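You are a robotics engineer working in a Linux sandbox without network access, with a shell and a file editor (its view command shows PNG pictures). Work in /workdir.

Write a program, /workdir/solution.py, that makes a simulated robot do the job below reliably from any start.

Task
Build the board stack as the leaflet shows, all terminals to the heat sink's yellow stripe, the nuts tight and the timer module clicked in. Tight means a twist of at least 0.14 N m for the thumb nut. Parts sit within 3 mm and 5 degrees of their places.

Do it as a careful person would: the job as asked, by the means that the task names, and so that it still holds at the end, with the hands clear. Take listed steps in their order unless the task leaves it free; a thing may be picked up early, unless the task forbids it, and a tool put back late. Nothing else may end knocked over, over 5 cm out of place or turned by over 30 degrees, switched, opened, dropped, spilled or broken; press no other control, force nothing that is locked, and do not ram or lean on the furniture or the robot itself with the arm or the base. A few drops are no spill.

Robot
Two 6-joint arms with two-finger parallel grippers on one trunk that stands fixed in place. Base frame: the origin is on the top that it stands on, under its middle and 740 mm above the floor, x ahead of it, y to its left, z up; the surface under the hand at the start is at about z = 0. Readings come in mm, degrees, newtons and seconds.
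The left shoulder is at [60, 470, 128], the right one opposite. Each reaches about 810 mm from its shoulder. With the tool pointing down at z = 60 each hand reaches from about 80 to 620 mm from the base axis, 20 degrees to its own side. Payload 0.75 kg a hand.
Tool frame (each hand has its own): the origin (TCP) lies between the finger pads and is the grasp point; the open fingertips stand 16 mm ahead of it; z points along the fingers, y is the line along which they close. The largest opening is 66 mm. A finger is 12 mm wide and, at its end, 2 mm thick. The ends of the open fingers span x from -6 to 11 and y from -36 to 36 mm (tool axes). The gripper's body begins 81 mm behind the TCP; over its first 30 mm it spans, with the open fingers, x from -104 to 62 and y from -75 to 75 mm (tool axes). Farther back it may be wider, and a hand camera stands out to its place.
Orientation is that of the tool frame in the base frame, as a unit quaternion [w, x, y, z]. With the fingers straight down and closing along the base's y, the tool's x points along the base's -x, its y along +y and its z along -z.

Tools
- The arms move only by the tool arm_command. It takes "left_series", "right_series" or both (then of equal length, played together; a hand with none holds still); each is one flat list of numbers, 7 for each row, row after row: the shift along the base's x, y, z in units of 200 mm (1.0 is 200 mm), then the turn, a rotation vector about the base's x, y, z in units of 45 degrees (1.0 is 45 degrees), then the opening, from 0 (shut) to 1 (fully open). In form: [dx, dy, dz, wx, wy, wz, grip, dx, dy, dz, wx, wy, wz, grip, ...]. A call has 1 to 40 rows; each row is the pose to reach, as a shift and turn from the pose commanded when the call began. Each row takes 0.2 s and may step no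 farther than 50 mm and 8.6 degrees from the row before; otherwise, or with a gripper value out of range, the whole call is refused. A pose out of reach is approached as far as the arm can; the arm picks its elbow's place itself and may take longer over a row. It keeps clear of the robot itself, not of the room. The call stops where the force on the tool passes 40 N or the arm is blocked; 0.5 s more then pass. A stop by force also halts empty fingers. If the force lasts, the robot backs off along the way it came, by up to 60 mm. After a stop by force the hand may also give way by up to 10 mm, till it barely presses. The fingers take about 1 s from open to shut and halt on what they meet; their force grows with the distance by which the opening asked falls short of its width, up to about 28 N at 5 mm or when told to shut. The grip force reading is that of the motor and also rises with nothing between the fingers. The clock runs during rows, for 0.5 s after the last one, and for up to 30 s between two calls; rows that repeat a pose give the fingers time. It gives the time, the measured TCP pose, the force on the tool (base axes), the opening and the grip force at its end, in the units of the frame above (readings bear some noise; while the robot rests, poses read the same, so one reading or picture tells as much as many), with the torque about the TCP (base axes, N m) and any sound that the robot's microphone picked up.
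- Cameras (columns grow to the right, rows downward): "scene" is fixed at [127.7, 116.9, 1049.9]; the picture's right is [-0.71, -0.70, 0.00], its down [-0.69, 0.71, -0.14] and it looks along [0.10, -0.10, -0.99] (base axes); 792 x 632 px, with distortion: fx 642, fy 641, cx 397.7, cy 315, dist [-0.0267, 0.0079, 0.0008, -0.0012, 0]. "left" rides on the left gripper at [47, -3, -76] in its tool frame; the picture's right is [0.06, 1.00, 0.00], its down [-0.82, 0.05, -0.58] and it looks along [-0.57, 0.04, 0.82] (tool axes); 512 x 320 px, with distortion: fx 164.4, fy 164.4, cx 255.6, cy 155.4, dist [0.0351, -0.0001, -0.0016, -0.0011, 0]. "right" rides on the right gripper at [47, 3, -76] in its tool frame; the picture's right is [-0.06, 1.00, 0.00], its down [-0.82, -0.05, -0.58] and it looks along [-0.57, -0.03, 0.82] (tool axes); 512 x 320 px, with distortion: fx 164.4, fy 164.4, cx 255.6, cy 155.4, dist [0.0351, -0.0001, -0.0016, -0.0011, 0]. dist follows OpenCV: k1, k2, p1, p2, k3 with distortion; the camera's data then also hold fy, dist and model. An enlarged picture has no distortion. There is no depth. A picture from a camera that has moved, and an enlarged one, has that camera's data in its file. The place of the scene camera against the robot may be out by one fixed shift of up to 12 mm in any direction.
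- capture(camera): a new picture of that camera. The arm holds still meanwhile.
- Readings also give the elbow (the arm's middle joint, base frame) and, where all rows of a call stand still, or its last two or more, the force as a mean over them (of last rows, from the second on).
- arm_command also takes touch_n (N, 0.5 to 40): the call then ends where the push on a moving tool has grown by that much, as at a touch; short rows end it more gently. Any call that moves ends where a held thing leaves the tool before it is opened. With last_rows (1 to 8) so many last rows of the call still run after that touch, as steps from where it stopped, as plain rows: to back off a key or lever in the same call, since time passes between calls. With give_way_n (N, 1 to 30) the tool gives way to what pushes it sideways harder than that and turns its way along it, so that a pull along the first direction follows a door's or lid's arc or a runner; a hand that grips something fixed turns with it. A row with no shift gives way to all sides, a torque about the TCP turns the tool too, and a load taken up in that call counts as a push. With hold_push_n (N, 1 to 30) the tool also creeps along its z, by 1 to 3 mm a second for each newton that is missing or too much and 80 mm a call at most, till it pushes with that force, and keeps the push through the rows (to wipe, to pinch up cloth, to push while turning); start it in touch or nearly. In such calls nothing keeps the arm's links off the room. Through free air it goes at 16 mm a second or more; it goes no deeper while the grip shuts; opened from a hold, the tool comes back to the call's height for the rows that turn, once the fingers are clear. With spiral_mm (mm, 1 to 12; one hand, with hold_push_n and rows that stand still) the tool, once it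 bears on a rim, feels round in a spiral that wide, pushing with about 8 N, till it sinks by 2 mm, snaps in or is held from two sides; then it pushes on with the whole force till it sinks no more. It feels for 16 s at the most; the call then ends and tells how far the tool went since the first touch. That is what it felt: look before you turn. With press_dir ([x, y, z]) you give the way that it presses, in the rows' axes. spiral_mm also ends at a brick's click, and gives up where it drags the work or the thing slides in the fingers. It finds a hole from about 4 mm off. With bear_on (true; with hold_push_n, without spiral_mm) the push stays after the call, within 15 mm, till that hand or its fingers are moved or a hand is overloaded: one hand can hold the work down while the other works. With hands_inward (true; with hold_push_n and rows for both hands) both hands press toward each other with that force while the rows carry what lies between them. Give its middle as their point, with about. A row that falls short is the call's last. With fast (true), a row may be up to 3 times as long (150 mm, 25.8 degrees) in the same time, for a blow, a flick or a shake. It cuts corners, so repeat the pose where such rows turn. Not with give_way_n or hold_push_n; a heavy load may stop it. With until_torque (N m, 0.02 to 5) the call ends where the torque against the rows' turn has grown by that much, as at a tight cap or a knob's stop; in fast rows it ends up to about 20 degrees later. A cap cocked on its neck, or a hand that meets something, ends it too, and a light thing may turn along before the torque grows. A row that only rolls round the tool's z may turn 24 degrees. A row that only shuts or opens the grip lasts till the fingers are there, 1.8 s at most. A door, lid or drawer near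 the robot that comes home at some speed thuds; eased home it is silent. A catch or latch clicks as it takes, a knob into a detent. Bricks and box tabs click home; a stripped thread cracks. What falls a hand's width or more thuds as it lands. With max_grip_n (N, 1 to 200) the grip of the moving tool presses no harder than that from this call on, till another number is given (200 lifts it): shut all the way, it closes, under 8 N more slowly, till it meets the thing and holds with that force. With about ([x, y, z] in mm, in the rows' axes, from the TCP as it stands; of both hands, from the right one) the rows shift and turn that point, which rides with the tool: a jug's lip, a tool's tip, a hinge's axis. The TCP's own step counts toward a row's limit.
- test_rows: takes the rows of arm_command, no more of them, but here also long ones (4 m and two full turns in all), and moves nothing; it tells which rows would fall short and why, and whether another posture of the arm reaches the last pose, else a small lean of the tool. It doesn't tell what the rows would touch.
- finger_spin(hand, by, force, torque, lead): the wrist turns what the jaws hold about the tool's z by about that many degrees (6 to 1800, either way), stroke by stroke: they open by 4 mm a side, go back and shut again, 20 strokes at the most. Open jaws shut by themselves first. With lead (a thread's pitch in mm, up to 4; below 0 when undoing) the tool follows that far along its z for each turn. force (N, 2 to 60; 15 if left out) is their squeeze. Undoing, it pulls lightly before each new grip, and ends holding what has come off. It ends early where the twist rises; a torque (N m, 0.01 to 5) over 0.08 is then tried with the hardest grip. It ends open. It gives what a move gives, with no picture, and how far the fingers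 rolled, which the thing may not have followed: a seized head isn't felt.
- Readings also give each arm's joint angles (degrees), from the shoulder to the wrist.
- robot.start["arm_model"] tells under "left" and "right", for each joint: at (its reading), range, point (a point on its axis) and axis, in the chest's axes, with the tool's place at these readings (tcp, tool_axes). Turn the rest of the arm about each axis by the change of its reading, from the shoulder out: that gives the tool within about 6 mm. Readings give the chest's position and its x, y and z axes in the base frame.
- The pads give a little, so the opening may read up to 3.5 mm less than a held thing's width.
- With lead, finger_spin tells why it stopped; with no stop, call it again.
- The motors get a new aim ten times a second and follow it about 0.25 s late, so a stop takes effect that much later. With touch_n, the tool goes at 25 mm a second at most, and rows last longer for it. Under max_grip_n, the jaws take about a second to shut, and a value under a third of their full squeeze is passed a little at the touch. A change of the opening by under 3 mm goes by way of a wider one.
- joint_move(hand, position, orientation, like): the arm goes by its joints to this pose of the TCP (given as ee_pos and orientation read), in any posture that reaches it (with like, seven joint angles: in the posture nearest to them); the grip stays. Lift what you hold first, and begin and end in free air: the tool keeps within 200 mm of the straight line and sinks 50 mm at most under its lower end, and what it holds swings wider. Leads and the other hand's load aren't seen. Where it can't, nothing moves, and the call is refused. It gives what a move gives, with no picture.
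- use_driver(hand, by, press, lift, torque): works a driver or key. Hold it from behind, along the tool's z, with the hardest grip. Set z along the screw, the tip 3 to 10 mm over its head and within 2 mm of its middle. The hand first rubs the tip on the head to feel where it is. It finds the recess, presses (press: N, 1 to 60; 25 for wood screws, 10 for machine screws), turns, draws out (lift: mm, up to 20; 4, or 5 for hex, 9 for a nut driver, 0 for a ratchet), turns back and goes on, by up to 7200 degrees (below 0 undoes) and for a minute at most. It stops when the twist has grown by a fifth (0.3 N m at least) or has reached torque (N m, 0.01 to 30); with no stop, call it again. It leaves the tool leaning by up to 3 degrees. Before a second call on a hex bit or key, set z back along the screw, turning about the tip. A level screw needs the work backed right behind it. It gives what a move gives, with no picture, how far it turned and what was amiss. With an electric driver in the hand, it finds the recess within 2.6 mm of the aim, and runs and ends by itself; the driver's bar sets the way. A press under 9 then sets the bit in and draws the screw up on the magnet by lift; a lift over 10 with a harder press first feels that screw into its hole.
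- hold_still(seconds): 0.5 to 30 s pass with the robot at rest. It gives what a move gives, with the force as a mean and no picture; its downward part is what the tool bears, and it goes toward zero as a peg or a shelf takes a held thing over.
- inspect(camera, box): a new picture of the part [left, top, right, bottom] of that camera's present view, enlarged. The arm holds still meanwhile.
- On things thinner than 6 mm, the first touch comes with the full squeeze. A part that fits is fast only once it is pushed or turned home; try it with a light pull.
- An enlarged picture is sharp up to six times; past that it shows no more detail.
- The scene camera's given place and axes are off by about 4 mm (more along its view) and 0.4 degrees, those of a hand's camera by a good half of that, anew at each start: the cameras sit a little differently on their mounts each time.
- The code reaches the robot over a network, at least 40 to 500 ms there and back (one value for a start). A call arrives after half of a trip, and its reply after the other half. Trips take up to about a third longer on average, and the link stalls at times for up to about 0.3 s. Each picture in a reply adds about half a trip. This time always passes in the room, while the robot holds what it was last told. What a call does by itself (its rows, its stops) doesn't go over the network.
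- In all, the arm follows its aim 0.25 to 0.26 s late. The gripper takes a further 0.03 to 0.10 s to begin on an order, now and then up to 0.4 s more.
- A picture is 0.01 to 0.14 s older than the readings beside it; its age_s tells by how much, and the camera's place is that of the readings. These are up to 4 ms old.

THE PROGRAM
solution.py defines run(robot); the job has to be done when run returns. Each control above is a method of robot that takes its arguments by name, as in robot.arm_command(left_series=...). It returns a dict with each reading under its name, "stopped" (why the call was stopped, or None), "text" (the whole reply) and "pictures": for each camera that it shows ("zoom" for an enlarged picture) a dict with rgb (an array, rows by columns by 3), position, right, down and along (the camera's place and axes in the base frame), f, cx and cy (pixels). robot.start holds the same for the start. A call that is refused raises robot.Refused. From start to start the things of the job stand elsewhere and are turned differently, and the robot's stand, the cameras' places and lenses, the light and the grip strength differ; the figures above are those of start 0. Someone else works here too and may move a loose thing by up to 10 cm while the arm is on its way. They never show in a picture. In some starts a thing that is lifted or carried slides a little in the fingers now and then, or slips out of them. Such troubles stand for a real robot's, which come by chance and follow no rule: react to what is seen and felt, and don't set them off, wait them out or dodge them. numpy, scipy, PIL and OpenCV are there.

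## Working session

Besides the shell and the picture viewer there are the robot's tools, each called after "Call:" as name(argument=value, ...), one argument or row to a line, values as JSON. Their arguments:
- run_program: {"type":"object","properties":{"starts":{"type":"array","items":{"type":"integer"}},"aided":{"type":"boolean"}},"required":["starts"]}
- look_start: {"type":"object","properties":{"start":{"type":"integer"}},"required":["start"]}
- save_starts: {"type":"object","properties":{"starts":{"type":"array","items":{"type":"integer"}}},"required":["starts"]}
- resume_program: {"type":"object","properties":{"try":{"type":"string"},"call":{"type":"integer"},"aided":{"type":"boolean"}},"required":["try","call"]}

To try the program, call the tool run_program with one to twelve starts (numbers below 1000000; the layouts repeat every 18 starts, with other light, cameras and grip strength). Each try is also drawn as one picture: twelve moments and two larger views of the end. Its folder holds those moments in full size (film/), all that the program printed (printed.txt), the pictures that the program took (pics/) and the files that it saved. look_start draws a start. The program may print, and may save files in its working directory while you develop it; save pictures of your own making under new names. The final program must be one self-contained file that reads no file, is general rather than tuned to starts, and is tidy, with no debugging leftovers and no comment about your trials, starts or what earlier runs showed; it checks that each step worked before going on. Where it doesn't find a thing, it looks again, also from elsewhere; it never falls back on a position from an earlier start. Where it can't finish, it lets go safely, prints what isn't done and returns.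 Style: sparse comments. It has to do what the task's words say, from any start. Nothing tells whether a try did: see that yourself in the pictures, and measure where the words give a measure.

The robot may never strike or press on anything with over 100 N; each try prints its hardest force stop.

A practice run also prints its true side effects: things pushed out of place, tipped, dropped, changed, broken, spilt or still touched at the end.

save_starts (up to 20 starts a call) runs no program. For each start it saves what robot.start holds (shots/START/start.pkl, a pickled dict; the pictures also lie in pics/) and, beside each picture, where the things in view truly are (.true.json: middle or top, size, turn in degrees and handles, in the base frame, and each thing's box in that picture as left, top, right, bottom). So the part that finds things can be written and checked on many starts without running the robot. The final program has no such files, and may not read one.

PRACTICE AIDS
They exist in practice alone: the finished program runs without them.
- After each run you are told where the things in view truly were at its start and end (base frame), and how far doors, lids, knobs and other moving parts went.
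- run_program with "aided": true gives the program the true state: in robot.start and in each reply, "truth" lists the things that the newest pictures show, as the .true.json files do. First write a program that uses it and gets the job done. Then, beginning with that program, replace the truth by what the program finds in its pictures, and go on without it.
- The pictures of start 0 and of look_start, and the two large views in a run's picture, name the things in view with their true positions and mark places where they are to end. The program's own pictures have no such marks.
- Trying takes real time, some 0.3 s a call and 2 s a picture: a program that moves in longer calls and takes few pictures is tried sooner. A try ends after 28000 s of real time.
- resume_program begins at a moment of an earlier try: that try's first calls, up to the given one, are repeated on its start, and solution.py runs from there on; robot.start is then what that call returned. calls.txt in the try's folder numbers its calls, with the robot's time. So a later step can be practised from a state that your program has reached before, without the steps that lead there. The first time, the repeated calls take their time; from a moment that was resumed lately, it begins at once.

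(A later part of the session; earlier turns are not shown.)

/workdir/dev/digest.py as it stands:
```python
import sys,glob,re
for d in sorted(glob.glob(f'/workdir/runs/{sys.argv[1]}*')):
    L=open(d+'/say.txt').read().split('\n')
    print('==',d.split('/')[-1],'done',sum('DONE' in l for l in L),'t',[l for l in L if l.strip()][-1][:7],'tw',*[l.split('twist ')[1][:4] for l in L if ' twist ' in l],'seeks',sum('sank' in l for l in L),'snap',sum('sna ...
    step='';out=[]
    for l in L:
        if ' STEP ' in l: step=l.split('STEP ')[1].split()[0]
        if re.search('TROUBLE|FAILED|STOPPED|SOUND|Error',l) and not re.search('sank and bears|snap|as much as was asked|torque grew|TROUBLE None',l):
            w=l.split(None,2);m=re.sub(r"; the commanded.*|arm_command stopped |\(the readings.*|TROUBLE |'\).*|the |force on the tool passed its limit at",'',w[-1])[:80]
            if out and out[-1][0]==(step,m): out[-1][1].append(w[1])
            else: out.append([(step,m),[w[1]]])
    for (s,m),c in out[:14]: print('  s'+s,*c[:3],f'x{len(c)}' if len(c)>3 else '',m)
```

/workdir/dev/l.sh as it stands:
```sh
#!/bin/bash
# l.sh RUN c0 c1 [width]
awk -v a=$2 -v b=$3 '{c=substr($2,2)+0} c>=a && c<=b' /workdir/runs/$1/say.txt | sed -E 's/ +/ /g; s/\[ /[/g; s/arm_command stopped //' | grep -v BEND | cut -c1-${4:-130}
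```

Call:
run_program(
  starts=[71,72,73,74,75,76,77,78,79,80,81,85],
  aided=true,
)

```text
start 71: the program ran to its end; ended at 1180 s after 567 calls; force stops 0; side effects: none; picture: runs/034_start71/film.png
truly, at the start (base frame, mm): stacking board middle [465.0, 304.0, 12.0], turned -157.0 degrees; stacking board middle [192.0, 343.0, 20.0], turned 99.0 degrees; stacking board middle [441.0, 118.0, 9.0], turned -4.0 degrees; spacer middle [257.0, -71.0, 12.0], turned 56.0 degrees; spacer middle [269.0, 75.0, 12.0], turned -7.0 degrees; spacer middle [438.0, -133.0, 12.0], turned -8.0 degrees; spacer middle [162.0, -331.0, 12.0], turned -128.0 degrees; spacer middle [273.0, -126.0, 12.0], turned -23.0 degrees; spacer middle [562.0, -327.0, 12.0], turned 40.0 degrees; spacer middle [210.0, -151.0, 12.0], turned 82.0 degrees; spacer middle [276.0, -312.0, 6.0], turned 90.0 degrees; thumb nut middle [65.0, -154.0, 7.0], turned 17.0 degrees; thumb nut middle [235.0, -21.0, 7.0], turned 35.0 degrees; thumb nut middle [342.0, -339.0, 13.0], turned -149.0 degrees; thumb nut middle [493.0, -88.0, 7.0], turned -123.0 degrees; timer module middle [146.0, -182.0, 14.0], turned 116.0 degrees
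truly, at the end (base frame, mm): stacking board middle [359.0, -10.0, 41.0], turned -90.0 degrees; stacking board middle [358.0, -9.0, 67.0], turned -90.0 degrees; stacking board middle [358.0, -9.0, 94.0], turned -90.0 degrees; spacer middle [336.0, 53.0, 46.0], turned 72.0 degrees; spacer middle [381.0, 53.0, 46.0], turned -22.0 degrees; spacer middle [380.0, -72.0, 46.0], turned -23.0 degrees; spacer middle [337.0, -73.0, 73.0], turned 84.0 degrees; spacer middle [337.0, -73.0, 46.0], turned 67.0 degrees; spacer middle [380.0, 53.0, 73.0], turned -68.0 degrees; thumb nut middle [381.0, -73.0, 94.0], turned 93.0 degrees; thumb nut middle [381.0, 53.0, 94.0], turned 150.0 degrees; thumb nut middle [337.0, 53.0, 94.0], turned 36.0 degrees; thumb nut middle [337.0, -73.0, 94.0], turned -151.0 degrees; timer module middle [370.0, -9.0, 102.0], turned -90.0 degrees; board rest middle [307.0, 277.0, 7.0], turned -86.0 degrees; peg plate middle [361.0, -260.0, 7.0], turned -90.0 degrees

start 72: the program ran to its end; ended at 1227 s after 610 calls; force stops 0; side effects: none; picture: runs/034_start72/film.png
truly, at the start (base frame, mm): stacking board middle [469.0, 210.0, 9.0], turned 67.0 degrees; stacking board middle [200.0, 294.0, 18.0], turned -139.0 degrees; stacking board middle [340.0, 395.0, 23.0], turned -82.0 degrees; spacer middle [476.0, 83.0, 12.0], turned 100.0 degrees; spacer middle [402.0, -106.0, 18.0], turned -164.0 degrees; spacer middle [448.0, -39.0, 12.0], turned 73.0 degrees; spacer middle [412.0, -40.0, 12.0], turned -56.0 degrees; spacer middle [235.0, 135.0, 12.0], turned -120.0 degrees; spacer middle [297.0, -331.0, 12.0], turned 4.0 degrees; spacer middle [480.0, -119.0, 12.0], turned -28.0 degrees; spacer middle [465.0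, 37.0, 12.0], turned -177.0 degrees; thumb nut middle [260.0, -68.0, 7.0], turned 131.0 degrees; thumb nut middle [223.0, -265.0, 7.0], turned 155.0 degrees; thumb nut middle [319.0, -278.0, 7.0], turned -76.0 degrees; thumb nut middle [256.0, 87.0, 7.0], turned 101.0 degrees; timer module middle [255.0, 181.0, 14.0], turned 4.0 degrees
truly, at the end (base frame, mm): stacking board middle [358.0, 90.0, 41.0], turned -90.0 degrees; stacking board middle [357.0, 90.0, 67.0], turned -90.0 degrees; stacking board middle [358.0, 90.0, 94.0], turned -90.0 degrees; spacer middle [336.0, 153.0, 46.0], turned 103.0 degrees; spacer middle [336.0, 27.0, 46.0], turned -146.0 degrees; spacer middle [336.0, 153.0, 73.0], turned -57.0 degrees; spacer middle [379.0, 27.0, 46.0], turned 6.0 degrees; spacer middle [379.0, 26.0, 73.0], turned -11.0 degrees; spacer middle [379.0, 152.0, 73.0], turned -176.0 degrees; thumb nut middle [336.0, 153.0, 94.0], turned 101.0 degrees; thumb nut middle [335.0, 27.0, 94.0], turned -52.0 degrees; thumb nut middle [379.0, 27.0, 94.0], turned 100.0 degrees; thumb nut middle [380.0, 153.0, 94.0], turned -134.0 degrees; timer module middle [370.0, 90.0, 102.0], turned -90.0 degrees; board rest middle [340.0, 395.0, 7.0], turned -82.0 degrees; peg plate middle [361.0, -160.0, 7.0], turned -90.0 degrees

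start 73: the program ran to its end; ended at 1278 s after 649 calls; force stops 0; side effects: none; picture: runs/034_start73/film.png
truly, at the start (base frame, mm): stacking board middle [345.0, 257.0, 21.0], turned -178.0 degrees; stacking board middle [76.0, 220.0, 17.0], turned -79.0 degrees; stacking board middle [205.0, 266.0, 23.0], turned -74.0 degrees; spacer middle [385.0, 94.0, 12.0], turned 170.0 degrees; spacer middle [375.0, -271.0, 12.0], turned -124.0 degrees; spacer middle [300.0, -172.0, 18.0], turned -144.0 degrees; spacer middle [84.0, -272.0, 12.0], turned 125.0 degrees; spacer middle [386.0, -20.0, 12.0], turned -61.0 degrees; spacer middle [348.0, -115.0, 12.0], turned 159.0 degrees; spacer middle [80.0, -20.0, 12.0], turned -71.0 degrees; spacer middle [420.0, -209.0, 12.0], turned -56.0 degrees; thumb nut middle [115.0, -223.0, 7.0], turned 24.0 degrees; thumb nut middle [340.0, -41.0, 7.0], turned -38.0 degrees; thumb nut middle [399.0, -152.0, 7.0], turned 44.0 degrees; thumb nut middle [384.0, -90.0, 7.0], turned 118.0 degrees; timer module middle [141.0, 34.0, 14.0], turned -162.0 degrees
truly, at the end (base frame, mm): stacking board middle [257.0, 40.0, 41.0], turned -90.0 degrees; stacking board middle [257.0, 40.0, 67.0], turned -90.0 degrees; stacking board middle [257.0, 40.0, 94.0], turned -90.0 degrees; spacer middle [279.0, 102.0, 46.0], turned 156.0 degrees; spacer middle [235.0, 102.0, 73.0], turned -44.0 degrees; spacer middle [235.0, -23.0, 46.0], turned -127.0 degrees; spacer middle [279.0, -23.0, 73.0], turned 120.0 degrees; spacer middle [279.0, 102.0, 73.0], turned -60.0 degrees; spacer middle [279.0, -23.0, 46.0], turned 176.0 degrees; spacer middle [235.0, 103.0, 46.0], turned -40.0 degrees; spacer middle [235.0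, -23.0, 73.0], turned -24.0 degrees; thumb nut middle [279.0, -24.0, 94.0], turned 112.0 degrees; thumb nut middle [279.0, 102.0, 94.0], turned -81.0 degrees; thumb nut middle [235.0, 102.0, 94.0], turned -159.0 degrees; thumb nut middle [235.0, -24.0, 94.0], turned -123.0 degrees; timer module middle [269.0, 39.0, 103.0], turned -90.0 degrees

start 74: the program ran to its end; ended at 1268 s after 678 calls; force stops 0; side effects: none; picture: runs/034_start74/film.png
truly, at the start (base frame, mm): stacking board middle [140.0, 253.0, 18.0], turned 15.0 degrees; stacking board middle [172.0, 89.0, 9.0], turned -179.0 degrees; stacking board middle [325.0, 349.0, 18.0], turned -37.0 degrees; spacer middle [447.0, -83.0, 12.0], turned 163.0 degrees; spacer middle [216.0, -215.0, 12.0], turned -119.0 degrees; spacer middle [258.0, -234.0, 12.0], turned 130.0 degrees; spacer middle [422.0, -225.0, 18.0], turned 23.0 degrees; spacer middle [242.0, -165.0, 12.0], turned -156.0 degrees; spacer middle [456.0, -379.0, 6.0], turned -11.0 degrees; spacer middle [500.0, -244.0, 6.0], turned 86.0 degrees; spacer middle [446.0, -24.0, 12.0], turned -158.0 degrees; thumb nut middle [444.0, 15.0, 7.0], turned -139.0 degrees; thumb nut middle [344.0, 132.0, 7.0], turned 75.0 degrees; thumb nut middle [308.0, -420.0, 7.0], turned -3.0 degrees; thumb nut middle [270.0, -73.0, 7.0], turned 61.0 degrees; timer module middle [116.0, -220.0, 14.0], turned -11.0 degrees
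truly, at the end (base frame, mm): stacking board middle [359.0, -8.0, 41.0], turned -90.0 degrees; stacking board middle [358.0, -8.0, 67.0], turned -90.0 degrees; stacking board middle [358.0, -9.0, 94.0], turned -90.0 degrees; spacer middle [337.0, 53.0, 73.0], turned 177.0 degrees; spacer middle [337.0, -72.0, 46.0], turned -133.0 degrees; spacer middle [380.0, 54.0, 46.0], turned 102.0 degrees; spacer middle [381.0, -72.0, 46.0], turned 58.0 degrees; spacer middle [336.0, 54.0, 46.0], turned 160.0 degrees; spacer middle [337.0, -72.0, 73.0], turned 129.0 degrees; spacer middle [380.0, 54.0, 73.0], turned -82.0 degrees; spacer middle [381.0, -72.0, 73.0], turned -158.0 degrees; thumb nut middle [337.0, -72.0, 94.0], turned -101.0 degrees; thumb nut middle [381.0, 54.0, 94.0], turned 175.0 degrees; thumb nut middle [381.0, -72.0, 94.0], turned 139.0 degrees; thumb nut middle [337.0, 54.0, 94.0], turned -158.0 degrees; timer module middle [370.0, -10.0, 102.0], turned -90.0 degrees

start 75: the program ran to its end; ended at 1216 s after 597 calls; force stops 0; side effects: none; picture: runs/034_start75/film.png
truly, at the start (base frame, mm): stacking board middle [242.0, 297.0, 21.0], turned -161.0 degrees; stacking board middle [21.0, 256.0, 18.0], turned 169.0 degrees; stacking board middle [35.0, 126.0, 9.0], turned -9.0 degrees; spacer middle [106.0, 45.0, 12.0], turned -77.0 degrees; spacer middle [272.0, -306.0, 18.0], turned -128.0 degrees; spacer middle [-75.0, -162.0, 12.0], turned -9.0 degrees; spacer middle [330.0, -408.0, 12.0], turned 95.0 degrees; spacer middle [472.0, -217.0, 12.0], turned -177.0 degrees; spacer middle [319.0, -47.0, 12.0], turned -15.0 degrees; spacer middle [420.0, -284.0, 12.0], turned 180.0 degrees; spacer middle [371.0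, -324.0, 12.0], turned -176.0 degrees; thumb nut middle [17.0, -201.0, 7.0], turned -57.0 degrees; thumb nut middle [345.0, -164.0, 7.0], turned -106.0 degrees; thumb nut middle [234.0, -153.0, 7.0], turned 92.0 degrees; thumb nut middle [131.0, -128.0, 7.0], turned -123.0 degrees; timer module middle [313.0, 16.0, 14.0], turned 121.0 degrees
truly, at the end (base frame, mm): stacking board middle [207.0, -10.0, 41.0], turned -90.0 degrees; stacking board middle [207.0, -10.0, 67.0], turned -90.0 degrees; stacking board middle [207.0, -11.0, 94.0], turned -90.0 degrees; spacer middle [186.0, 52.0, 73.0], turned -54.0 degrees; spacer middle [185.0, -73.0, 46.0], turned 153.0 degrees; spacer middle [185.0, -74.0, 73.0], turned -131.0 degrees; spacer middle [229.0, -73.0, 73.0], turned 0.0 degrees; spacer middle [186.0, 52.0, 46.0], turned -131.0 degrees; spacer middle [229.0, -73.0, 46.0], turned -145.0 degrees; thumb nut middle [185.0, -73.0, 94.0], turned 15.0 degrees; thumb nut middle [230.0, 52.0, 94.0], turned -7.0 degrees; thumb nut middle [186.0, 53.0, 94.0], turned -160.0 degrees; thumb nut middle [229.0, -74.0, 94.0], turned -67.0 degrees; timer module middle [219.0, -10.0, 102.0], turned -91.0 degrees; notebook middle [468.0, 470.0, 7.0], turned -96.0 degrees; peg plate middle [203.0, -287.0, 7.0], turned -100.0 degrees

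start 76: the program ran to its end; ended at 1066 s after 585 calls; force stops 0; side effects: none; picture: runs/034_start76/film.png
truly, at the start (base frame, mm): stacking board middle [276.0, 309.0, 17.0], turned -104.0 degrees; stacking board middle [4.0, 173.0, 20.0], turned 59.0 degrees; stacking board middle [130.0, 248.0, 23.0], turned -86.0 degrees; spacer middle [54.0, -125.0, 12.0], turned 175.0 degrees; spacer middle [196.0, -370.0, 12.0], turned -148.0 degrees; spacer middle [135.0, -195.0, 12.0], turned 28.0 degrees; spacer middle [291.0, -52.0, 12.0], turned 27.0 degrees; spacer middle [206.0, -422.0, 12.0], turned -4.0 degrees; spacer middle [74.0, -70.0, 12.0], turned 6.0 degrees; spacer middle [94.0, 5.0, 12.0], turned 41.0 degrees; spacer middle [134.0, 68.0, 12.0], turned 42.0 degrees; thumb nut middle [199.0, 163.0, 7.0], turned -164.0 degrees; thumb nut middle [93.0, -123.0, 7.0], turned 53.0 degrees; thumb nut middle [228.0, -249.0, 13.0], turned -133.0 degrees; thumb nut middle [432.0, -245.0, 7.0], turned 105.0 degrees; timer module middle [67.0, -334.0, 14.0], turned -111.0 degrees
truly, at the end (base frame, mm): stacking board middle [209.0, -10.0, 41.0], turned -90.0 degrees; stacking board middle [208.0, -10.0, 67.0], turned -90.0 degrees; stacking board middle [208.0, -10.0, 94.0], turned -90.0 degrees; spacer middle [186.0, 52.0, 73.0], turned 159.0 degrees; spacer middle [230.0, -74.0, 73.0], turned -119.0 degrees; spacer middle [231.0, -74.0, 46.0], turned 27.0 degrees; spacer middle [186.0, -74.0, 73.0], turned 54.0 degrees; spacer middle [186.0, -73.0, 46.0], turned -11.0 degrees; spacer middle [187.0, 52.0, 46.0], turned -20.0 degrees; thumb nut middle [231.0, 52.0, 94.0], turned -68.0 degrees; thumb nut middle [186.0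, -74.0, 94.0], turned 138.0 degrees; thumb nut middle [230.0, -74.0, 94.0], turned -19.0 degrees; thumb nut middle [187.0, 52.0, 94.0], turned 168.0 degrees; timer module middle [220.0, -10.0, 102.0], turned -90.0 degrees; notebook middle [468.0, 470.0, 7.0], turned -96.0 degrees; peg plate middle [240.0, -225.0, 7.0], turned -89.0 degrees

start 77: the program ran to its end; ended at 1236 s after 625 calls; force stops 0; side effects: none; picture: runs/034_start77/film.png
truly, at the start (base frame, mm): stacking board middle [382.0, 299.0, 19.0], turned 4.0 degrees; stacking board middle [82.0, 279.0, 18.0], turned 174.0 degrees; stacking board middle [252.0, 265.0, 23.0], turned -104.0 degrees; spacer middle [147.0, -358.0, 12.0], turned -112.0 degrees; spacer middle [269.0, -103.0, 6.0], turned 1.0 degrees; spacer middle [413.0, -72.0, 12.0], turned -35.0 degrees; spacer middle [113.0, -142.0, 12.0], turned -137.0 degrees; spacer middle [393.0, 11.0, 12.0], turned -5.0 degrees; spacer middle [402.0, 163.0, 12.0], turned 164.0 degrees; spacer middle [420.0, 109.0, 12.0], turned 104.0 degrees; spacer middle [272.0, -175.0, 18.0], turned -130.0 degrees; thumb nut middle [463.0, -224.0, 7.0], turned 121.0 degrees; thumb nut middle [198.0, -164.0, 7.0], turned 109.0 degrees; thumb nut middle [180.0, -241.0, 7.0], turned -38.0 degrees; thumb nut middle [187.0, -89.0, 7.0], turned -28.0 degrees; timer module middle [341.0, -340.0, 14.0], turned 118.0 degrees
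truly, at the end (base frame, mm): stacking board middle [307.0, 40.0, 41.0], turned -90.0 degrees; stacking board middle [307.0, 40.0, 67.0], turned -90.0 degrees; stacking board middle [307.0, 39.0, 94.0], turned -90.0 degrees; spacer middle [329.0, -23.0, 46.0], turned 114.0 degrees; spacer middle [285.0, 102.0, 73.0], turned -173.0 degrees; spacer middle [285.0, -23.0, 73.0], turned -18.0 degrees; spacer middle [329.0, -23.0, 73.0], turned -165.0 degrees; spacer middle [329.0, 102.0, 73.0], turned -3.0 degrees; spacer middle [329.0, 102.0, 46.0], turned 147.0 degrees; spacer middle [285.0, 102.0, 46.0], turned 110.0 degrees; spacer middle [286.0, -23.0, 46.0], turned -116.0 degrees; thumb nut middle [285.0, 102.0, 94.0], turned 127.0 degrees; thumb nut middle [329.0, 102.0, 94.0], turned -49.0 degrees; timer module middle [319.0, 40.0, 102.0], turned -91.0 degrees; board rest middle [252.0, 265.0, 7.0], turned -104.0 degrees; peg plate middle [310.0, -212.0, 7.0], turned -89.0 degrees

start 78: the program ran to its end; ended at 1277 s after 648 calls; force stops 0; side effects: none; picture: runs/034_start78/film.png
truly, at the start (base frame, mm): stacking board middle [404.0, 259.0, 19.0], turned -122.0 degrees; stacking board middle [239.0, 334.0, 18.0], turned 64.0 degrees; stacking board middle [314.0, 487.0, 18.0], turned 135.0 degrees; spacer middle [272.0, -15.0, 12.0], turned -68.0 degrees; spacer middle [418.0, -253.0, 18.0], turned 178.0 degrees; spacer middle [456.0, 18.0, 12.0], turned -1.0 degrees; spacer middle [309.0, -173.0, 18.0], turned 156.0 degrees; spacer middle [533.0, -134.0, 12.0], turned 151.0 degrees; spacer middle [207.0, -153.0, 12.0], turned 141.0 degrees; spacer middle [211.0, 91.0, 12.0], turned 62.0 degrees; spacer middle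 [180.0, -111.0, 12.0], turned 111.0 degrees; thumb nut middle [211.0, -275.0, 7.0], turned -37.0 degrees; thumb nut middle [255.0, -234.0, 7.0], turned 64.0 degrees; thumb nut middle [459.0, 55.0, 7.0], turned -155.0 degrees; thumb nut middle [463.0, -299.0, 7.0], turned -178.0 degrees; timer module middle [399.0, -292.0, 14.0], turned -105.0 degrees
truly, at the end (base frame, mm): stacking board middle [359.0, 90.0, 41.0], turned -90.0 degrees; stacking board middle [359.0, 91.0, 67.0], turned -90.0 degrees; stacking board middle [358.0, 91.0, 94.0], turned -90.0 degrees; spacer middle [337.0, 154.0, 46.0], turned -52.0 degrees; spacer middle [381.0, 28.0, 46.0], turned -157.0 degrees; spacer middle [336.0, 154.0, 73.0], turned -5.0 degrees; spacer middle [337.0, 28.0, 46.0], turned 143.0 degrees; spacer middle [337.0, 28.0, 73.0], turned 174.0 degrees; spacer middle [381.0, 28.0, 73.0], turned 81.0 degrees; thumb nut middle [381.0, 28.0, 94.0], turned 124.0 degrees; thumb nut middle [336.0, 154.0, 94.0], turned -131.0 degrees; thumb nut middle [380.0, 154.0, 94.0], turned 150.0 degrees; thumb nut middle [337.0, 28.0, 94.0], turned 9.0 degrees; timer module middle [370.0, 91.0, 102.0], turned -90.0 degrees; board rest middle [346.0, 385.0, 7.0], turned -110.0 degrees; peg plate middle [360.0, -160.0, 7.0], turned -90.0 degrees

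start 79: the program ran to its end; ended at 1114 s after 609 calls; force stops 0; side effects: none; picture: runs/034_start79/film.png
truly, at the start (base frame, mm): stacking board middle [286.0, 247.0, 23.0], turned 131.0 degrees; stacking board middle [124.0, 197.0, 17.0], turned 97.0 degrees; stacking board middle [368.0, 88.0, 9.0], turned -90.0 degrees; spacer middle [367.0, -216.0, 12.0], turned -14.0 degrees; spacer middle [223.0, -198.0, 18.0], turned -151.0 degrees; spacer middle [192.0, -237.0, 18.0], turned -99.0 degrees; spacer middle [124.0, -24.0, 12.0], turned 148.0 degrees; spacer middle [362.0, -75.0, 12.0], turned -66.0 degrees; spacer middle [15.0, -273.0, 12.0], turned -108.0 degrees; spacer middle [446.0, -258.0, 12.0], turned -46.0 degrees; spacer middle [87.0, -98.0, 12.0], turned 66.0 degrees; thumb nut middle [359.0, -131.0, 7.0], turned -52.0 degrees; thumb nut middle [250.0, -118.0, 13.0], turned -147.0 degrees; thumb nut middle [165.0, -75.0, 7.0], turned 154.0 degrees; thumb nut middle [56.0, -49.0, 7.0], turned -98.0 degrees; timer module middle [367.0, -261.0, 14.0], turned 135.0 degrees
truly, at the end (base frame, mm): stacking board middle [257.0, 40.0, 41.0], turned -90.0 degrees; stacking board middle [257.0, 39.0, 67.0], turned -90.0 degrees; stacking board middle [257.0, 40.0, 94.0], turned -90.0 degrees; spacer middle [236.0, -24.0, 46.0], turned 14.0 degrees; spacer middle [235.0, 102.0, 73.0], turned -39.0 degrees; spacer middle [235.0, -24.0, 73.0], turned -50.0 degrees; spacer middle [279.0, -24.0, 73.0], turned -151.0 degrees; spacer middle [279.0, -24.0, 46.0], turned -15.0 degrees; spacer middle [236.0, 103.0, 46.0], turned 96.0 degrees; thumb nut middle [279.0, -24.0, 94.0], turned 69.0 degrees; thumb nut middle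 [235.0, -24.0, 94.0], turned -101.0 degrees; thumb nut middle [236.0, 102.0, 94.0], turned 127.0 degrees; thumb nut middle [280.0, 102.0, 94.0], turned 14.0 degrees; timer module middle [269.0, 40.0, 102.0], turned -90.0 degrees; board rest middle [261.0, 280.0, 7.0], turned -99.0 degrees; peg plate middle [261.0, -210.0, 7.0], turned -90.0 degrees

start 80: the program ran to its end; ended at 1202 s after 628 calls; force stops 0; side effects: none; picture: runs/034_start80/film.png
truly, at the start (base frame, mm): stacking board middle [430.0, 252.0, 16.0], turned 30.0 degrees; stacking board middle [155.0, 310.0, 21.0], turned 109.0 degrees; stacking board middle [263.0, 260.0, 23.0], turned -92.0 degrees; spacer middle [452.0, -55.0, 12.0], turned -155.0 degrees; spacer middle [229.0, 50.0, 12.0], turned -25.0 degrees; spacer middle [249.0, -385.0, 18.0], turned -38.0 degrees; spacer middle [92.0, -107.0, 12.0], turned -175.0 degrees; spacer middle [319.0, -403.0, 18.0], turned -135.0 degrees; spacer middle [197.0, -19.0, 12.0], turned 111.0 degrees; spacer middle [213.0, -213.0, 12.0], turned -65.0 degrees; spacer middle [428.0, -24.0, 12.0], turned -158.0 degrees; thumb nut middle [184.0, -76.0, 7.0], turned 106.0 degrees; thumb nut middle [432.0, -99.0, 7.0], turned 95.0 degrees; thumb nut middle [281.0, -183.0, 7.0], turned -16.0 degrees; thumb nut middle [163.0, -372.0, 7.0], turned -6.0 degrees; timer module middle [205.0, -440.0, 14.0], turned 127.0 degrees
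truly, at the end (base frame, mm): stacking board middle [308.0, -61.0, 41.0], turned -90.0 degrees; stacking board middle [307.0, -61.0, 67.0], turned -90.0 degrees; stacking board middle [307.0, -60.0, 94.0], turned -90.0 degrees; spacer middle [329.0, -123.0, 73.0], turned -157.0 degrees; spacer middle [330.0, 2.0, 46.0], turned -40.0 degrees; spacer middle [330.0, -123.0, 46.0], turned -8.0 degrees; spacer middle [286.0, 2.0, 46.0], turned -93.0 degrees; spacer middle [286.0, 3.0, 73.0], turned 125.0 degrees; spacer middle [286.0, -123.0, 46.0], turned -78.0 degrees; spacer middle [286.0, -123.0, 73.0], turned -158.0 degrees; thumb nut middle [330.0, -124.0, 94.0], turned -152.0 degrees; thumb nut middle [286.0, -124.0, 94.0], turned -143.0 degrees; thumb nut middle [330.0, 2.0, 94.0], turned 98.0 degrees; thumb nut middle [286.0, 2.0, 94.0], turned 127.0 degrees; timer module middle [319.0, -60.0, 102.0], turned -90.0 degrees; peg plate middle [311.0, -316.0, 7.0], turned -91.0 degrees

start 81: the program ran to its end; ended at 1240 s after 671 calls; force stops 0; side effects: none; picture: runs/034_start81/film.png
truly, at the start (base frame, mm): stacking board middle [447.0, 313.0, 16.0], turned -100.0 degrees; stacking board middle [124.0, 309.0, 17.0], turned -177.0 degrees; stacking board middle [277.0, 288.0, 23.0], turned 77.0 degrees; spacer middle [385.0, 103.0, 6.0], turned -180.0 degrees; spacer middle [218.0, 17.0, 12.0], turned -160.0 degrees; spacer middle [469.0, -140.0, 12.0], turned 30.0 degrees; spacer middle [175.0, -227.0, 12.0], turned 30.0 degrees; spacer middle [239.0, -34.0, 12.0], turned -100.0 degrees; spacer middle [477.0, -32.0, 12.0], turned 90.0 degrees; spacer middle [399.0, -135.0, 12.0], turned 161.0 degrees; thumb nut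 middle [231.0, -388.0, 7.0], turned -118.0 degrees; thumb nut middle [497.0, -95.0, 7.0], turned -135.0 degrees; thumb nut middle [430.0, 5.0, 7.0], turned -150.0 degrees; thumb nut middle [172.0, -181.0, 7.0], turned -13.0 degrees; timer module middle [169.0, 25.0, 14.0], turned 175.0 degrees; peg plate middle [361.0, -260.0, 7.0], turned -90.0 degrees
truly, at the end (base frame, mm): stacking board middle [358.0, -9.0, 41.0], turned -90.0 degrees; stacking board middle [358.0, -9.0, 67.0], turned -90.0 degrees; stacking board middle [358.0, -9.0, 94.0], turned -90.0 degrees; spacer middle [336.0, 54.0, 46.0], turned 53.0 degrees; spacer middle [380.0, 54.0, 46.0], turned -171.0 degrees; spacer middle [380.0, -72.0, 73.0], turned 43.0 degrees; spacer middle [336.0, -72.0, 46.0], turned 17.0 degrees; spacer middle [380.0, 54.0, 73.0], turned -81.0 degrees; spacer middle [336.0, -72.0, 73.0], turned 105.0 degrees; spacer middle [336.0, 53.0, 73.0], turned 170.0 degrees; thumb nut middle [380.0, 54.0, 94.0], turned 76.0 degrees; thumb nut middle [380.0, -72.0, 94.0], turned -170.0 degrees; thumb nut middle [336.0, -72.0, 94.0], turned -92.0 degrees; thumb nut middle [336.0, 54.0, 94.0], turned 132.0 degrees; timer module middle [370.0, -9.0, 102.0], turned -89.0 degrees; board rest middle [284.0, 279.0, 7.0], turned -102.0 degrees

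start 85: the program ran to its end; ended at 1162 s after 622 calls; force stops 0; side effects: none; picture: runs/034_start85/film.png
truly, at the start (base frame, mm): stacking board middle [266.0, 337.0, 23.0], turned -4.0 degrees; stacking board middle [48.0, 310.0, 23.0], turned -70.0 degrees; stacking board middle [150.0, 285.0, 23.0], turned -83.0 degrees; spacer middle [227.0, -128.0, 6.0], turned 6.0 degrees; spacer middle [224.0, -300.0, 18.0], turned 75.0 degrees; spacer middle [382.0, -158.0, 12.0], turned 29.0 degrees; spacer middle [282.0, -204.0, 18.0], turned 88.0 degrees; spacer middle [285.0, 148.0, 12.0], turned 168.0 degrees; spacer middle [164.0, -114.0, 12.0], turned 71.0 degrees; spacer middle [371.0, -369.0, 12.0], turned -81.0 degrees; spacer middle [394.0, 19.0, 12.0], turned -134.0 degrees; thumb nut middle [74.0, -356.0, 7.0], turned -133.0 degrees; thumb nut middle [139.0, -78.0, 7.0], turned -84.0 degrees; thumb nut middle [59.0, -138.0, 7.0], turned -94.0 degrees; thumb nut middle [353.0, -7.0, 7.0], turned -93.0 degrees; timer module middle [444.0, -367.0, 14.0], turned 11.0 degrees
truly, at the end (base frame, mm): stacking board middle [259.0, -10.0, 41.0], turned -90.0 degrees; stacking board middle [259.0, -9.0, 67.0], turned -90.0 degrees; stacking board middle [258.0, -9.0, 94.0], turned -90.0 degrees; spacer middle [280.0, -72.0, 73.0], turned -171.0 degrees; spacer middle [236.0, 53.0, 73.0], turned 100.0 degrees; spacer middle [237.0, 53.0, 46.0], turned 55.0 degrees; spacer middle [237.0, -72.0, 46.0], turned 95.0 degrees; spacer middle [281.0, 54.0, 46.0], turned 169.0 degrees; spacer middle [237.0, -72.0, 73.0], turned 21.0 degrees; spacer middle [281.0, -72.0, 46.0], turned -53.0 degrees; spacer middle [280.0, 54.0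, 73.0], turned -144.0 degrees; thumb nut middle [236.0, 54.0, 94.0], turned -82.0 degrees; thumb nut middle [280.0, 54.0, 94.0], turned -119.0 degrees; thumb nut middle [281.0, -72.0, 94.0], turned -16.0 degrees; thumb nut middle [237.0, -72.0, 94.0], turned -134.0 degrees; timer module middle [270.0, -9.0, 102.0], turned -90.0 degrees
```

```bash
cd /workdir; python3 dev/digest.py 034 | cut -c1-220; python3 tmp/ns.py 034 | grep -v "cf\["; grep -h "sweep\|twist" runs/034_start77/say.txt | grep -A1 -B1 twist | cut -c1-200
```

```text
== 034_start71 done 16 t 1179.7  tw 0.28 0.24 0.25 0.26 seeks 1 snap 1
== 034_start72 done 16 t 1227.4  tw 0.26 0.27 0.24 0.24 seeks 3 snap 1
== 034_start73 done 16 t 1278.1  tw 0.20 0.18 0.19 0.18 seeks 5 snap 1
  s2 c82  Mistake('spacer was not where it was expected
== 034_start74 done 16 t 1267.8  tw 0.26 0.25 0.26 0.25 seeks 1 snap 1
  s1 c57 c63 c68  Mistake('spacer was not where it was expected
  s2 c102  Mistake('spacer was not where it was expected
== 034_start75 done 16 t 1216.0  tw 0.25 0.24 0.25 0.25 seeks 5 snap 1
  s8 c233  Trouble('fingers missed spacer
== 034_start76 done 16 t 1065.5  tw 0.26 0.25 0.27 0.25 seeks 1 snap 1
== 034_start77 done 16 t 1236.3  tw 0.24 0.27 0.26 0.26 seeks 1 snap 1
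  s1 c58  Mistake('spacer was not where it was expected
  s2 c85  Mistake('spacer was not where it was expected
  s3 c111 c115 c119  Mistake('spacer was not where it was expected
  s12 c383 c387  Mistake('thumb nut was not where it was expected
  s15 c604  Mistake('timer module was not where it was expected
== 034_start78 done 16 t 1277.3  tw 0.26 0.26 0.25 0.24 seeks 5 snap 1
  s6 c181  Mistake('spacer was not where it was expected
== 034_start79 done 16 t 1114.1  tw 0.18 0.20 0.20 0.20 seeks 1 snap 1
== 034_start80 done 16 t 1202.3  tw 0.17 0.17 0.19 0.18 seeks 1 snap 1
  s10 c270  STOPPED in row 8 (left hand): held thing left tool
  s10 c270  Slip('blue board has fallen
== 034_start81 done 16 t 1239.9  tw 0.24 0.25 0.25 0.27 seeks 2 snap 1
== 034_start85 done 16 t 1162.4  tw 0.27 0.26 0.25 0.26 seeks 9 snap 1
  s10 c290  STOPPED in row 7 (left hand): held thing left tool
  s10 c290  Slip('blue board has fallen
034/76 c371 el34 pp[-0.3 -1. ] s[0.9 1.3 1.6] [ 1.6 -1.2 -0.3] R
 633.2 c362   sweep 7 [ 2.5  0.3 12.1] -35 Tz -0.07 gap 18.70 TRUTH thumb nut [330.0, 102.0, 94.0] yaw -26.0 tilt 0
 643.4 c373   twist 0.24 [-0.07, 0.11, 0.14, 0.15, 0.18, 0.24, 0.25, 0.21, 0.12, 0.13, 0.2, 0.29] 33.50 18.20
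 769.5 c439   sweep 40 [ 3.4 -0.5 11.6] 44 Tz 0.04 gap 19.20 TRUTH thumb nut [287.0, 103.0, 98.0] yaw -70.0 tilt 0
--
 845.4 c456   sweep 7 [ 2.9  0.2 12. ] -35 Tz -0.04 gap 18.70 TRUTH thumb nut [286.0, 103.0, 94.0] yaw 159.0 tilt 0
 857.1 c468   twist 0.27 [-0.04, 0.09, 0.09, 0.15, 0.16, 0.17, 0.14, 0.09, 0.18, 0.19, 0.26, 0.23, 0.34] 32.90 18.50
 924.9 c505   sweep 40 [ 3.6  0.1 13.3] 44 Tz 0.04 gap 18.90 TRUTH thumb nut [330.0, -24.0, 99.0] yaw 30.0 tilt 0
--
1007.0 c524   sweep 7 [ 2.8  0.2 11.9] -36 Tz -0.08 gap 18.60 TRUTH thumb nut [330.0, -23.0, 94.0] yaw -139.0 tilt 0
1015.3 c533   twist 0.26 [-0.08, 0.15, 0.18, 0.14, 0.16, 0.2, 0.24, 0.23, 0.27, 0.3] 33.00 18.40
1093.0 c573   sweep 40 [ 3.7  0.3 12.2] 44 Tz 0.01 gap 19.00 TRUTH thumb nut [285.0, -24.0, 98.0] yaw 56.0 tilt 0
--
1176.4 c592   sweep 7 [ 1.9  0.1 10.9] -35 Tz -0.11 gap 18.80 TRUTH thumb nut [286.0, -24.0, 94.0] yaw -124.0 tilt 0
1178.2 c594   twist 0.26 [-0.11, 0.26, 0.31] 33.00 18.50
```

View /workdir/runs/034_start77/film.png

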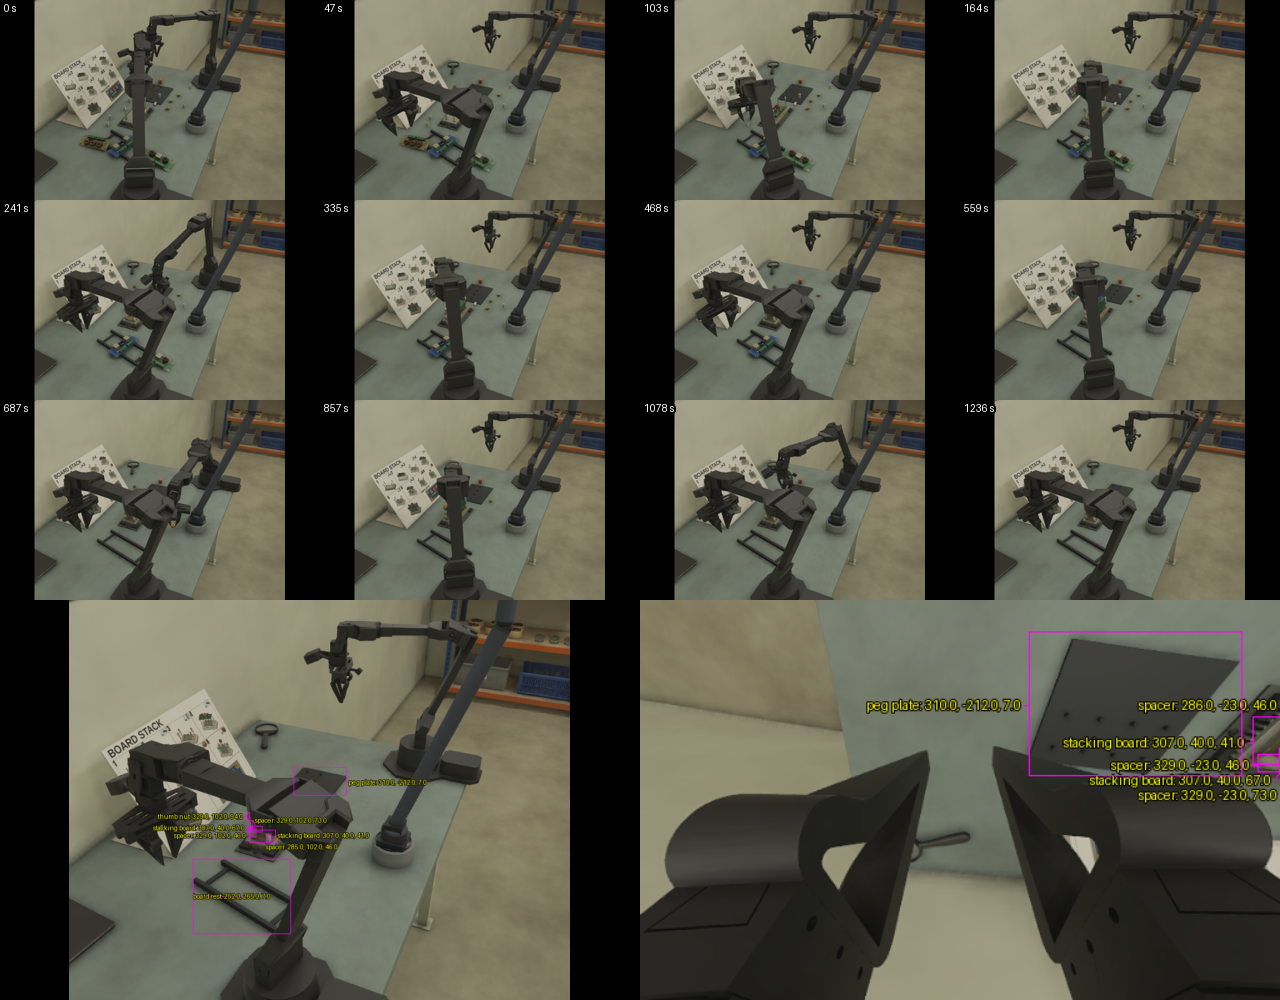

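```bash
cd /workdir && for d in runs/0[1-3]*; do [ -f $d/say.txt ] || continue; if grep -q SABOTAGE $d/say.txt; then continue; fi; grep -B1 "Slip(" $d/say.txt | grep -v "^--" | paste - - | sed -E 's/ +/ /g; s/the commanded pose.*TROUBLE//' | cut -c1-170 | sed "s|^|${d#runs/} |"; done | tail -40; ls -d runs/0[2-3]* | wc -l; for a in "034_start80 262 270" "034_start85 280 290"; do dev/l.sh $a 150; done
```

```text
019_start0  106.2 c68 move left [382. 147. 164.] [-1.09 -0.27 -4.58 0.63 0.33 0.05]	 106.2 c69 TROUBLE Slip('the spacer is not in its place') 0.94/73 0.91/71 0.92/72
019_start0  354.9 c222 move left [383. 148. 164.] [-0.16 -0.04 -4.03 -0.03 0.29 0.06]	 354.9 c223 TROUBLE Slip('the spacer is not in its place') 0.91/73 0.92/71 0.85/67
019_start2  189.6 c112 move right [379. -71. 164.] [-1.8 1.84 -2.34 0.34 0.27 0.06]	 189.6 c113 TROUBLE Slip('the spacer is not in its place') 0.91/70 0.88/67 0.91/69
019_start3  98.6 c72 move left [223. 42. 164.] [ 0.44 -0.6 -3.73 0.49 0.28 -0.08]	 98.6 c73 TROUBLE Slip('the spacer is not in its place') 0.90/69 0.91/70 0.83/65
019_start5  119.9 c68 move left [328. 98. 164.] [ 0.46 -0.7 -2.3 0.32 0.09 -0.04]	 119.9 c69 TROUBLE Slip('the spacer is not in its place') 0.94/73 0.97/75 0.91/71
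019_start6  125.7 c75 move left [382. 142. 164.] [ 0.82 0.27 -5.69 0.45 0.64 0.14]	 125.7 c76 TROUBLE Slip('the spacer is not in its place') 0.87/68 0.87/67 0.87/67
019_start6  229.8 c135 move left [382. 143. 164.] [ 0.2 1.27 -10.96 1.15 0.98 0.3 ]	 229.8 c136 TROUBLE Slip('the spacer is not in its place') 0.95/72 0.92/71 0.93/71
019_start8  242.1 c130 move right [330. 2. 164.] [ 0.29 0.77 -6.14 -0.78 0.26 -0.2 ]	 242.1 c131 TROUBLE Slip('the spacer is not in its place') 0.92/72 0.92/71 0.91/70
019_start9  122.7 c86 move left [381. 59. 164.] [ 1.03 -1.4 -7.78 0.4 0.55 0.28]	 122.7 c87 TROUBLE Slip('the spacer is not in its place') 0.88/68 0.87/67 0.86/66
022_start4  225.8 c146 glide [ 0.3 2.8 -4.6 1.5 -0. -0.3] F [0.5, -0.8, -3.0] gap 65.80	 225.8 c146 TROUBLE Slip('the green board slipped out of the fingers') 
023_start3  267.8 c157 glide [-1.8 3.2 -0.6 -0.3 -0.1 -0.6] F [0.8, 0.1, -2.6] gap 65.50	 267.8 c157 TROUBLE Slip('the green board slipped out of the fingers') 
025_start18  483.7 c290 glide [ 0.6 -0.9 -7.4 0.8 0.4 -0.1] F [0.4, -0.5, -3.7] gap 65.50	 483.7 c290 TROUBLE Slip('the thumb nut slipped out of the fingers') 
025_start25 1036.3 c469 move right [233. -30. 174.] [-4.11 3.21 -3.89 -0. -0.09 -1.05]	1036.3 c470 TROUBLE Slip('the thumb nut is not in its place') 0.25/26 0.31/32 0.38/40 0.28/29
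025_start33  823.4 c434 glide [-0.6 -0.4 -0.8 -0.2 0.2 -0.6] F [-1.2, -2.2, -2.4] gap 65.90	 823.4 c434 TROUBLE Slip('the thumb nut slipped out of the fingers') 
025_start35  684.1 c350 glide [-0.6 -0.1 -0.3 0. 0.1 -0.2] F [0.2, 0.7, -0.3] gap 66.10	 684.1 c350 TROUBLE Slip('the thumb nut slipped out of the fingers') 
026_start35  64.3 c39 STOPPED arm_command stopped in row 12 (left hand): the held thing left the tool;  Slip('the tan board slipped out of the fingers') 
028_start38  627.3 c323 STOPPED arm_command stopped in row 12 (left hand): the held thing left the tool;  Slip('the thumb nut has fallen') 
032_start60  417.7 c284 STOPPED arm_command stopped in row 5 (left hand): the held thing left the tool;  Slip('the blue board has fallen') 
032_start60  442.4 c300 STOPPED arm_command stopped in row 6 (left hand): the held thing left the tool;  Slip('the blue board has fallen') 
032_start60  650.2 c412 grip 0.00 -> 18.50 22.90	 651.6 c413 TROUBLE Slip('the thumb nut has fallen') 
032_start60  727.9 c450 STOPPED arm_command stopped in row 3 (left hand): the held thing left the tool;  Slip('the thumb nut has fallen') 
033_start56  520.9 c313 STOPPED arm_command stopped in row 8 (left hand): the held thing left the tool;  Slip('the blue board has fallen') 
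033_start61  260.1 c166 STOPPED arm_command stopped in row 10 (left hand): the held thing left the tool;  Slip('the green board has fallen') 
034_start80  413.0 c270 STOPPED arm_command stopped in row 8 (left hand): the held thing left the tool;  Slip('the blue board has fallen') 
034_start85  457.6 c290 STOPPED arm_command stopped in row 7 (left hand): the held thing left the tool;  Slip('the blue board has fallen') 
111
 400.2 c262 grip 66.00 -> 66.10 0.00
 400.2 c262 move left [253. 279. 100.] [-0.67 0.51 0.34 0.03 0.11 -0.02]
 400.2 c263 saw blu[256. 260.]
 400.2 c263 fit_part blue board 0.98 312 [256.7 261.2 15. ] yaw -91.6 tilt 0.2 TRUTH stacking board [263.0, 260.0, 23.0] yaw -92.0 tilt 0
 400.2 c263 examined [256.7 261.2 15. ] yaw -91.6 tilt 0.2 TRUTH stacking board [263.0, 260.0, 23.0] yaw -92.0 tilt 0
 400.2 c263 plan blue board [257. 261. 15.] left 2.58 leans 20 20 [299. -53. 104.]
 402.5 c264 move left [254. 268. 60.] [-0.03 0.24 0.55 -0.02 -0.16 0.03]
 405.1 c265 settle [-0.3 0.4 0.2 0.1 -0.1 -0.1] elbow 126
 405.1 c266 saw blu[257. 261.]
 405.1 c266 examined [256.4 261.3 15.2] yaw -91.7 tilt 0.1 0.99/314 TRUTH stacking board [263.0, 260.0, 23.0] yaw -92.0 tilt 0
 407.1 c267 glide [0.4 -0.2 0.1 0.2 -0. 0.2] F [0.1, -0.3, 3.2] gap 66.10
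 408.9 c268 grip 0.00 -> 48.00 21.80
 410.7 c269 glide [-0.5 0.9 0.7 -0. -0.3 0.2] F [0.6, -1.0, -4.6] gap 48.00
 413.0 c270 STOPPED in row 8 (left hand): the held thing left the tool; the commanded pose is now the measured one
 413.0 c270 TROUBLE Slip('the blue board has fallen') 
 441.1 c280 move left [145. 285. 59.] [-0.67 1.11 0.7 -0.16 -0.06 0.07]
 443.5 c281 settle [1.4 0.6 -0.6 -0.2 -0.1 -0.2] elbow 132
 443.5 c282 saw blu[147. 287.]
 443.5 c282 examined [146.8 287.7 14.8] yaw -83.2 tilt 0.4 0.97/264 TRUTH stacking board [150.0, 285.0, 23.0] yaw -83.0 tilt 0
 445.3 c283 glide [0.1 -0.1 -0.9 0.1 -0. -0.1] F [1.0, 0.5, 3.6] gap 66.00
 447.0 c284 grip 0.00 -> 47.80 32.70
 448.0 c285 glide [0.6 -1.5 0.4 -0.5 -0.2 -0.1] F [0.9, -0.2, -5.3] gap 47.80
 449.4 c286 glide [0.5 0.9 2.1 -0.6 -0.2 -0. ] F [0.4, -0.3, -4.1] gap 47.80
 452.6 c287 move left [254. -10. 146.] [0.5 0.6 1.89 -0.4 -0.4 -0.07]
 452.6 c288 held [2.9 2.78 17.89] tilt 0.21 z 130.20 0.87/198 0.88/212 0.64/143 0.45/115 0.47
 455.5 c289 settle [0.1 0. 4.8 -0.5 -0.1 -0. ] elbow 47
 457.6 c290 STOPPED in row 7 (left hand): the held thing left the tool; the commanded pose is now the measured one
 457.6 c290 TROUBLE Slip('the blue board has fallen') 
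```

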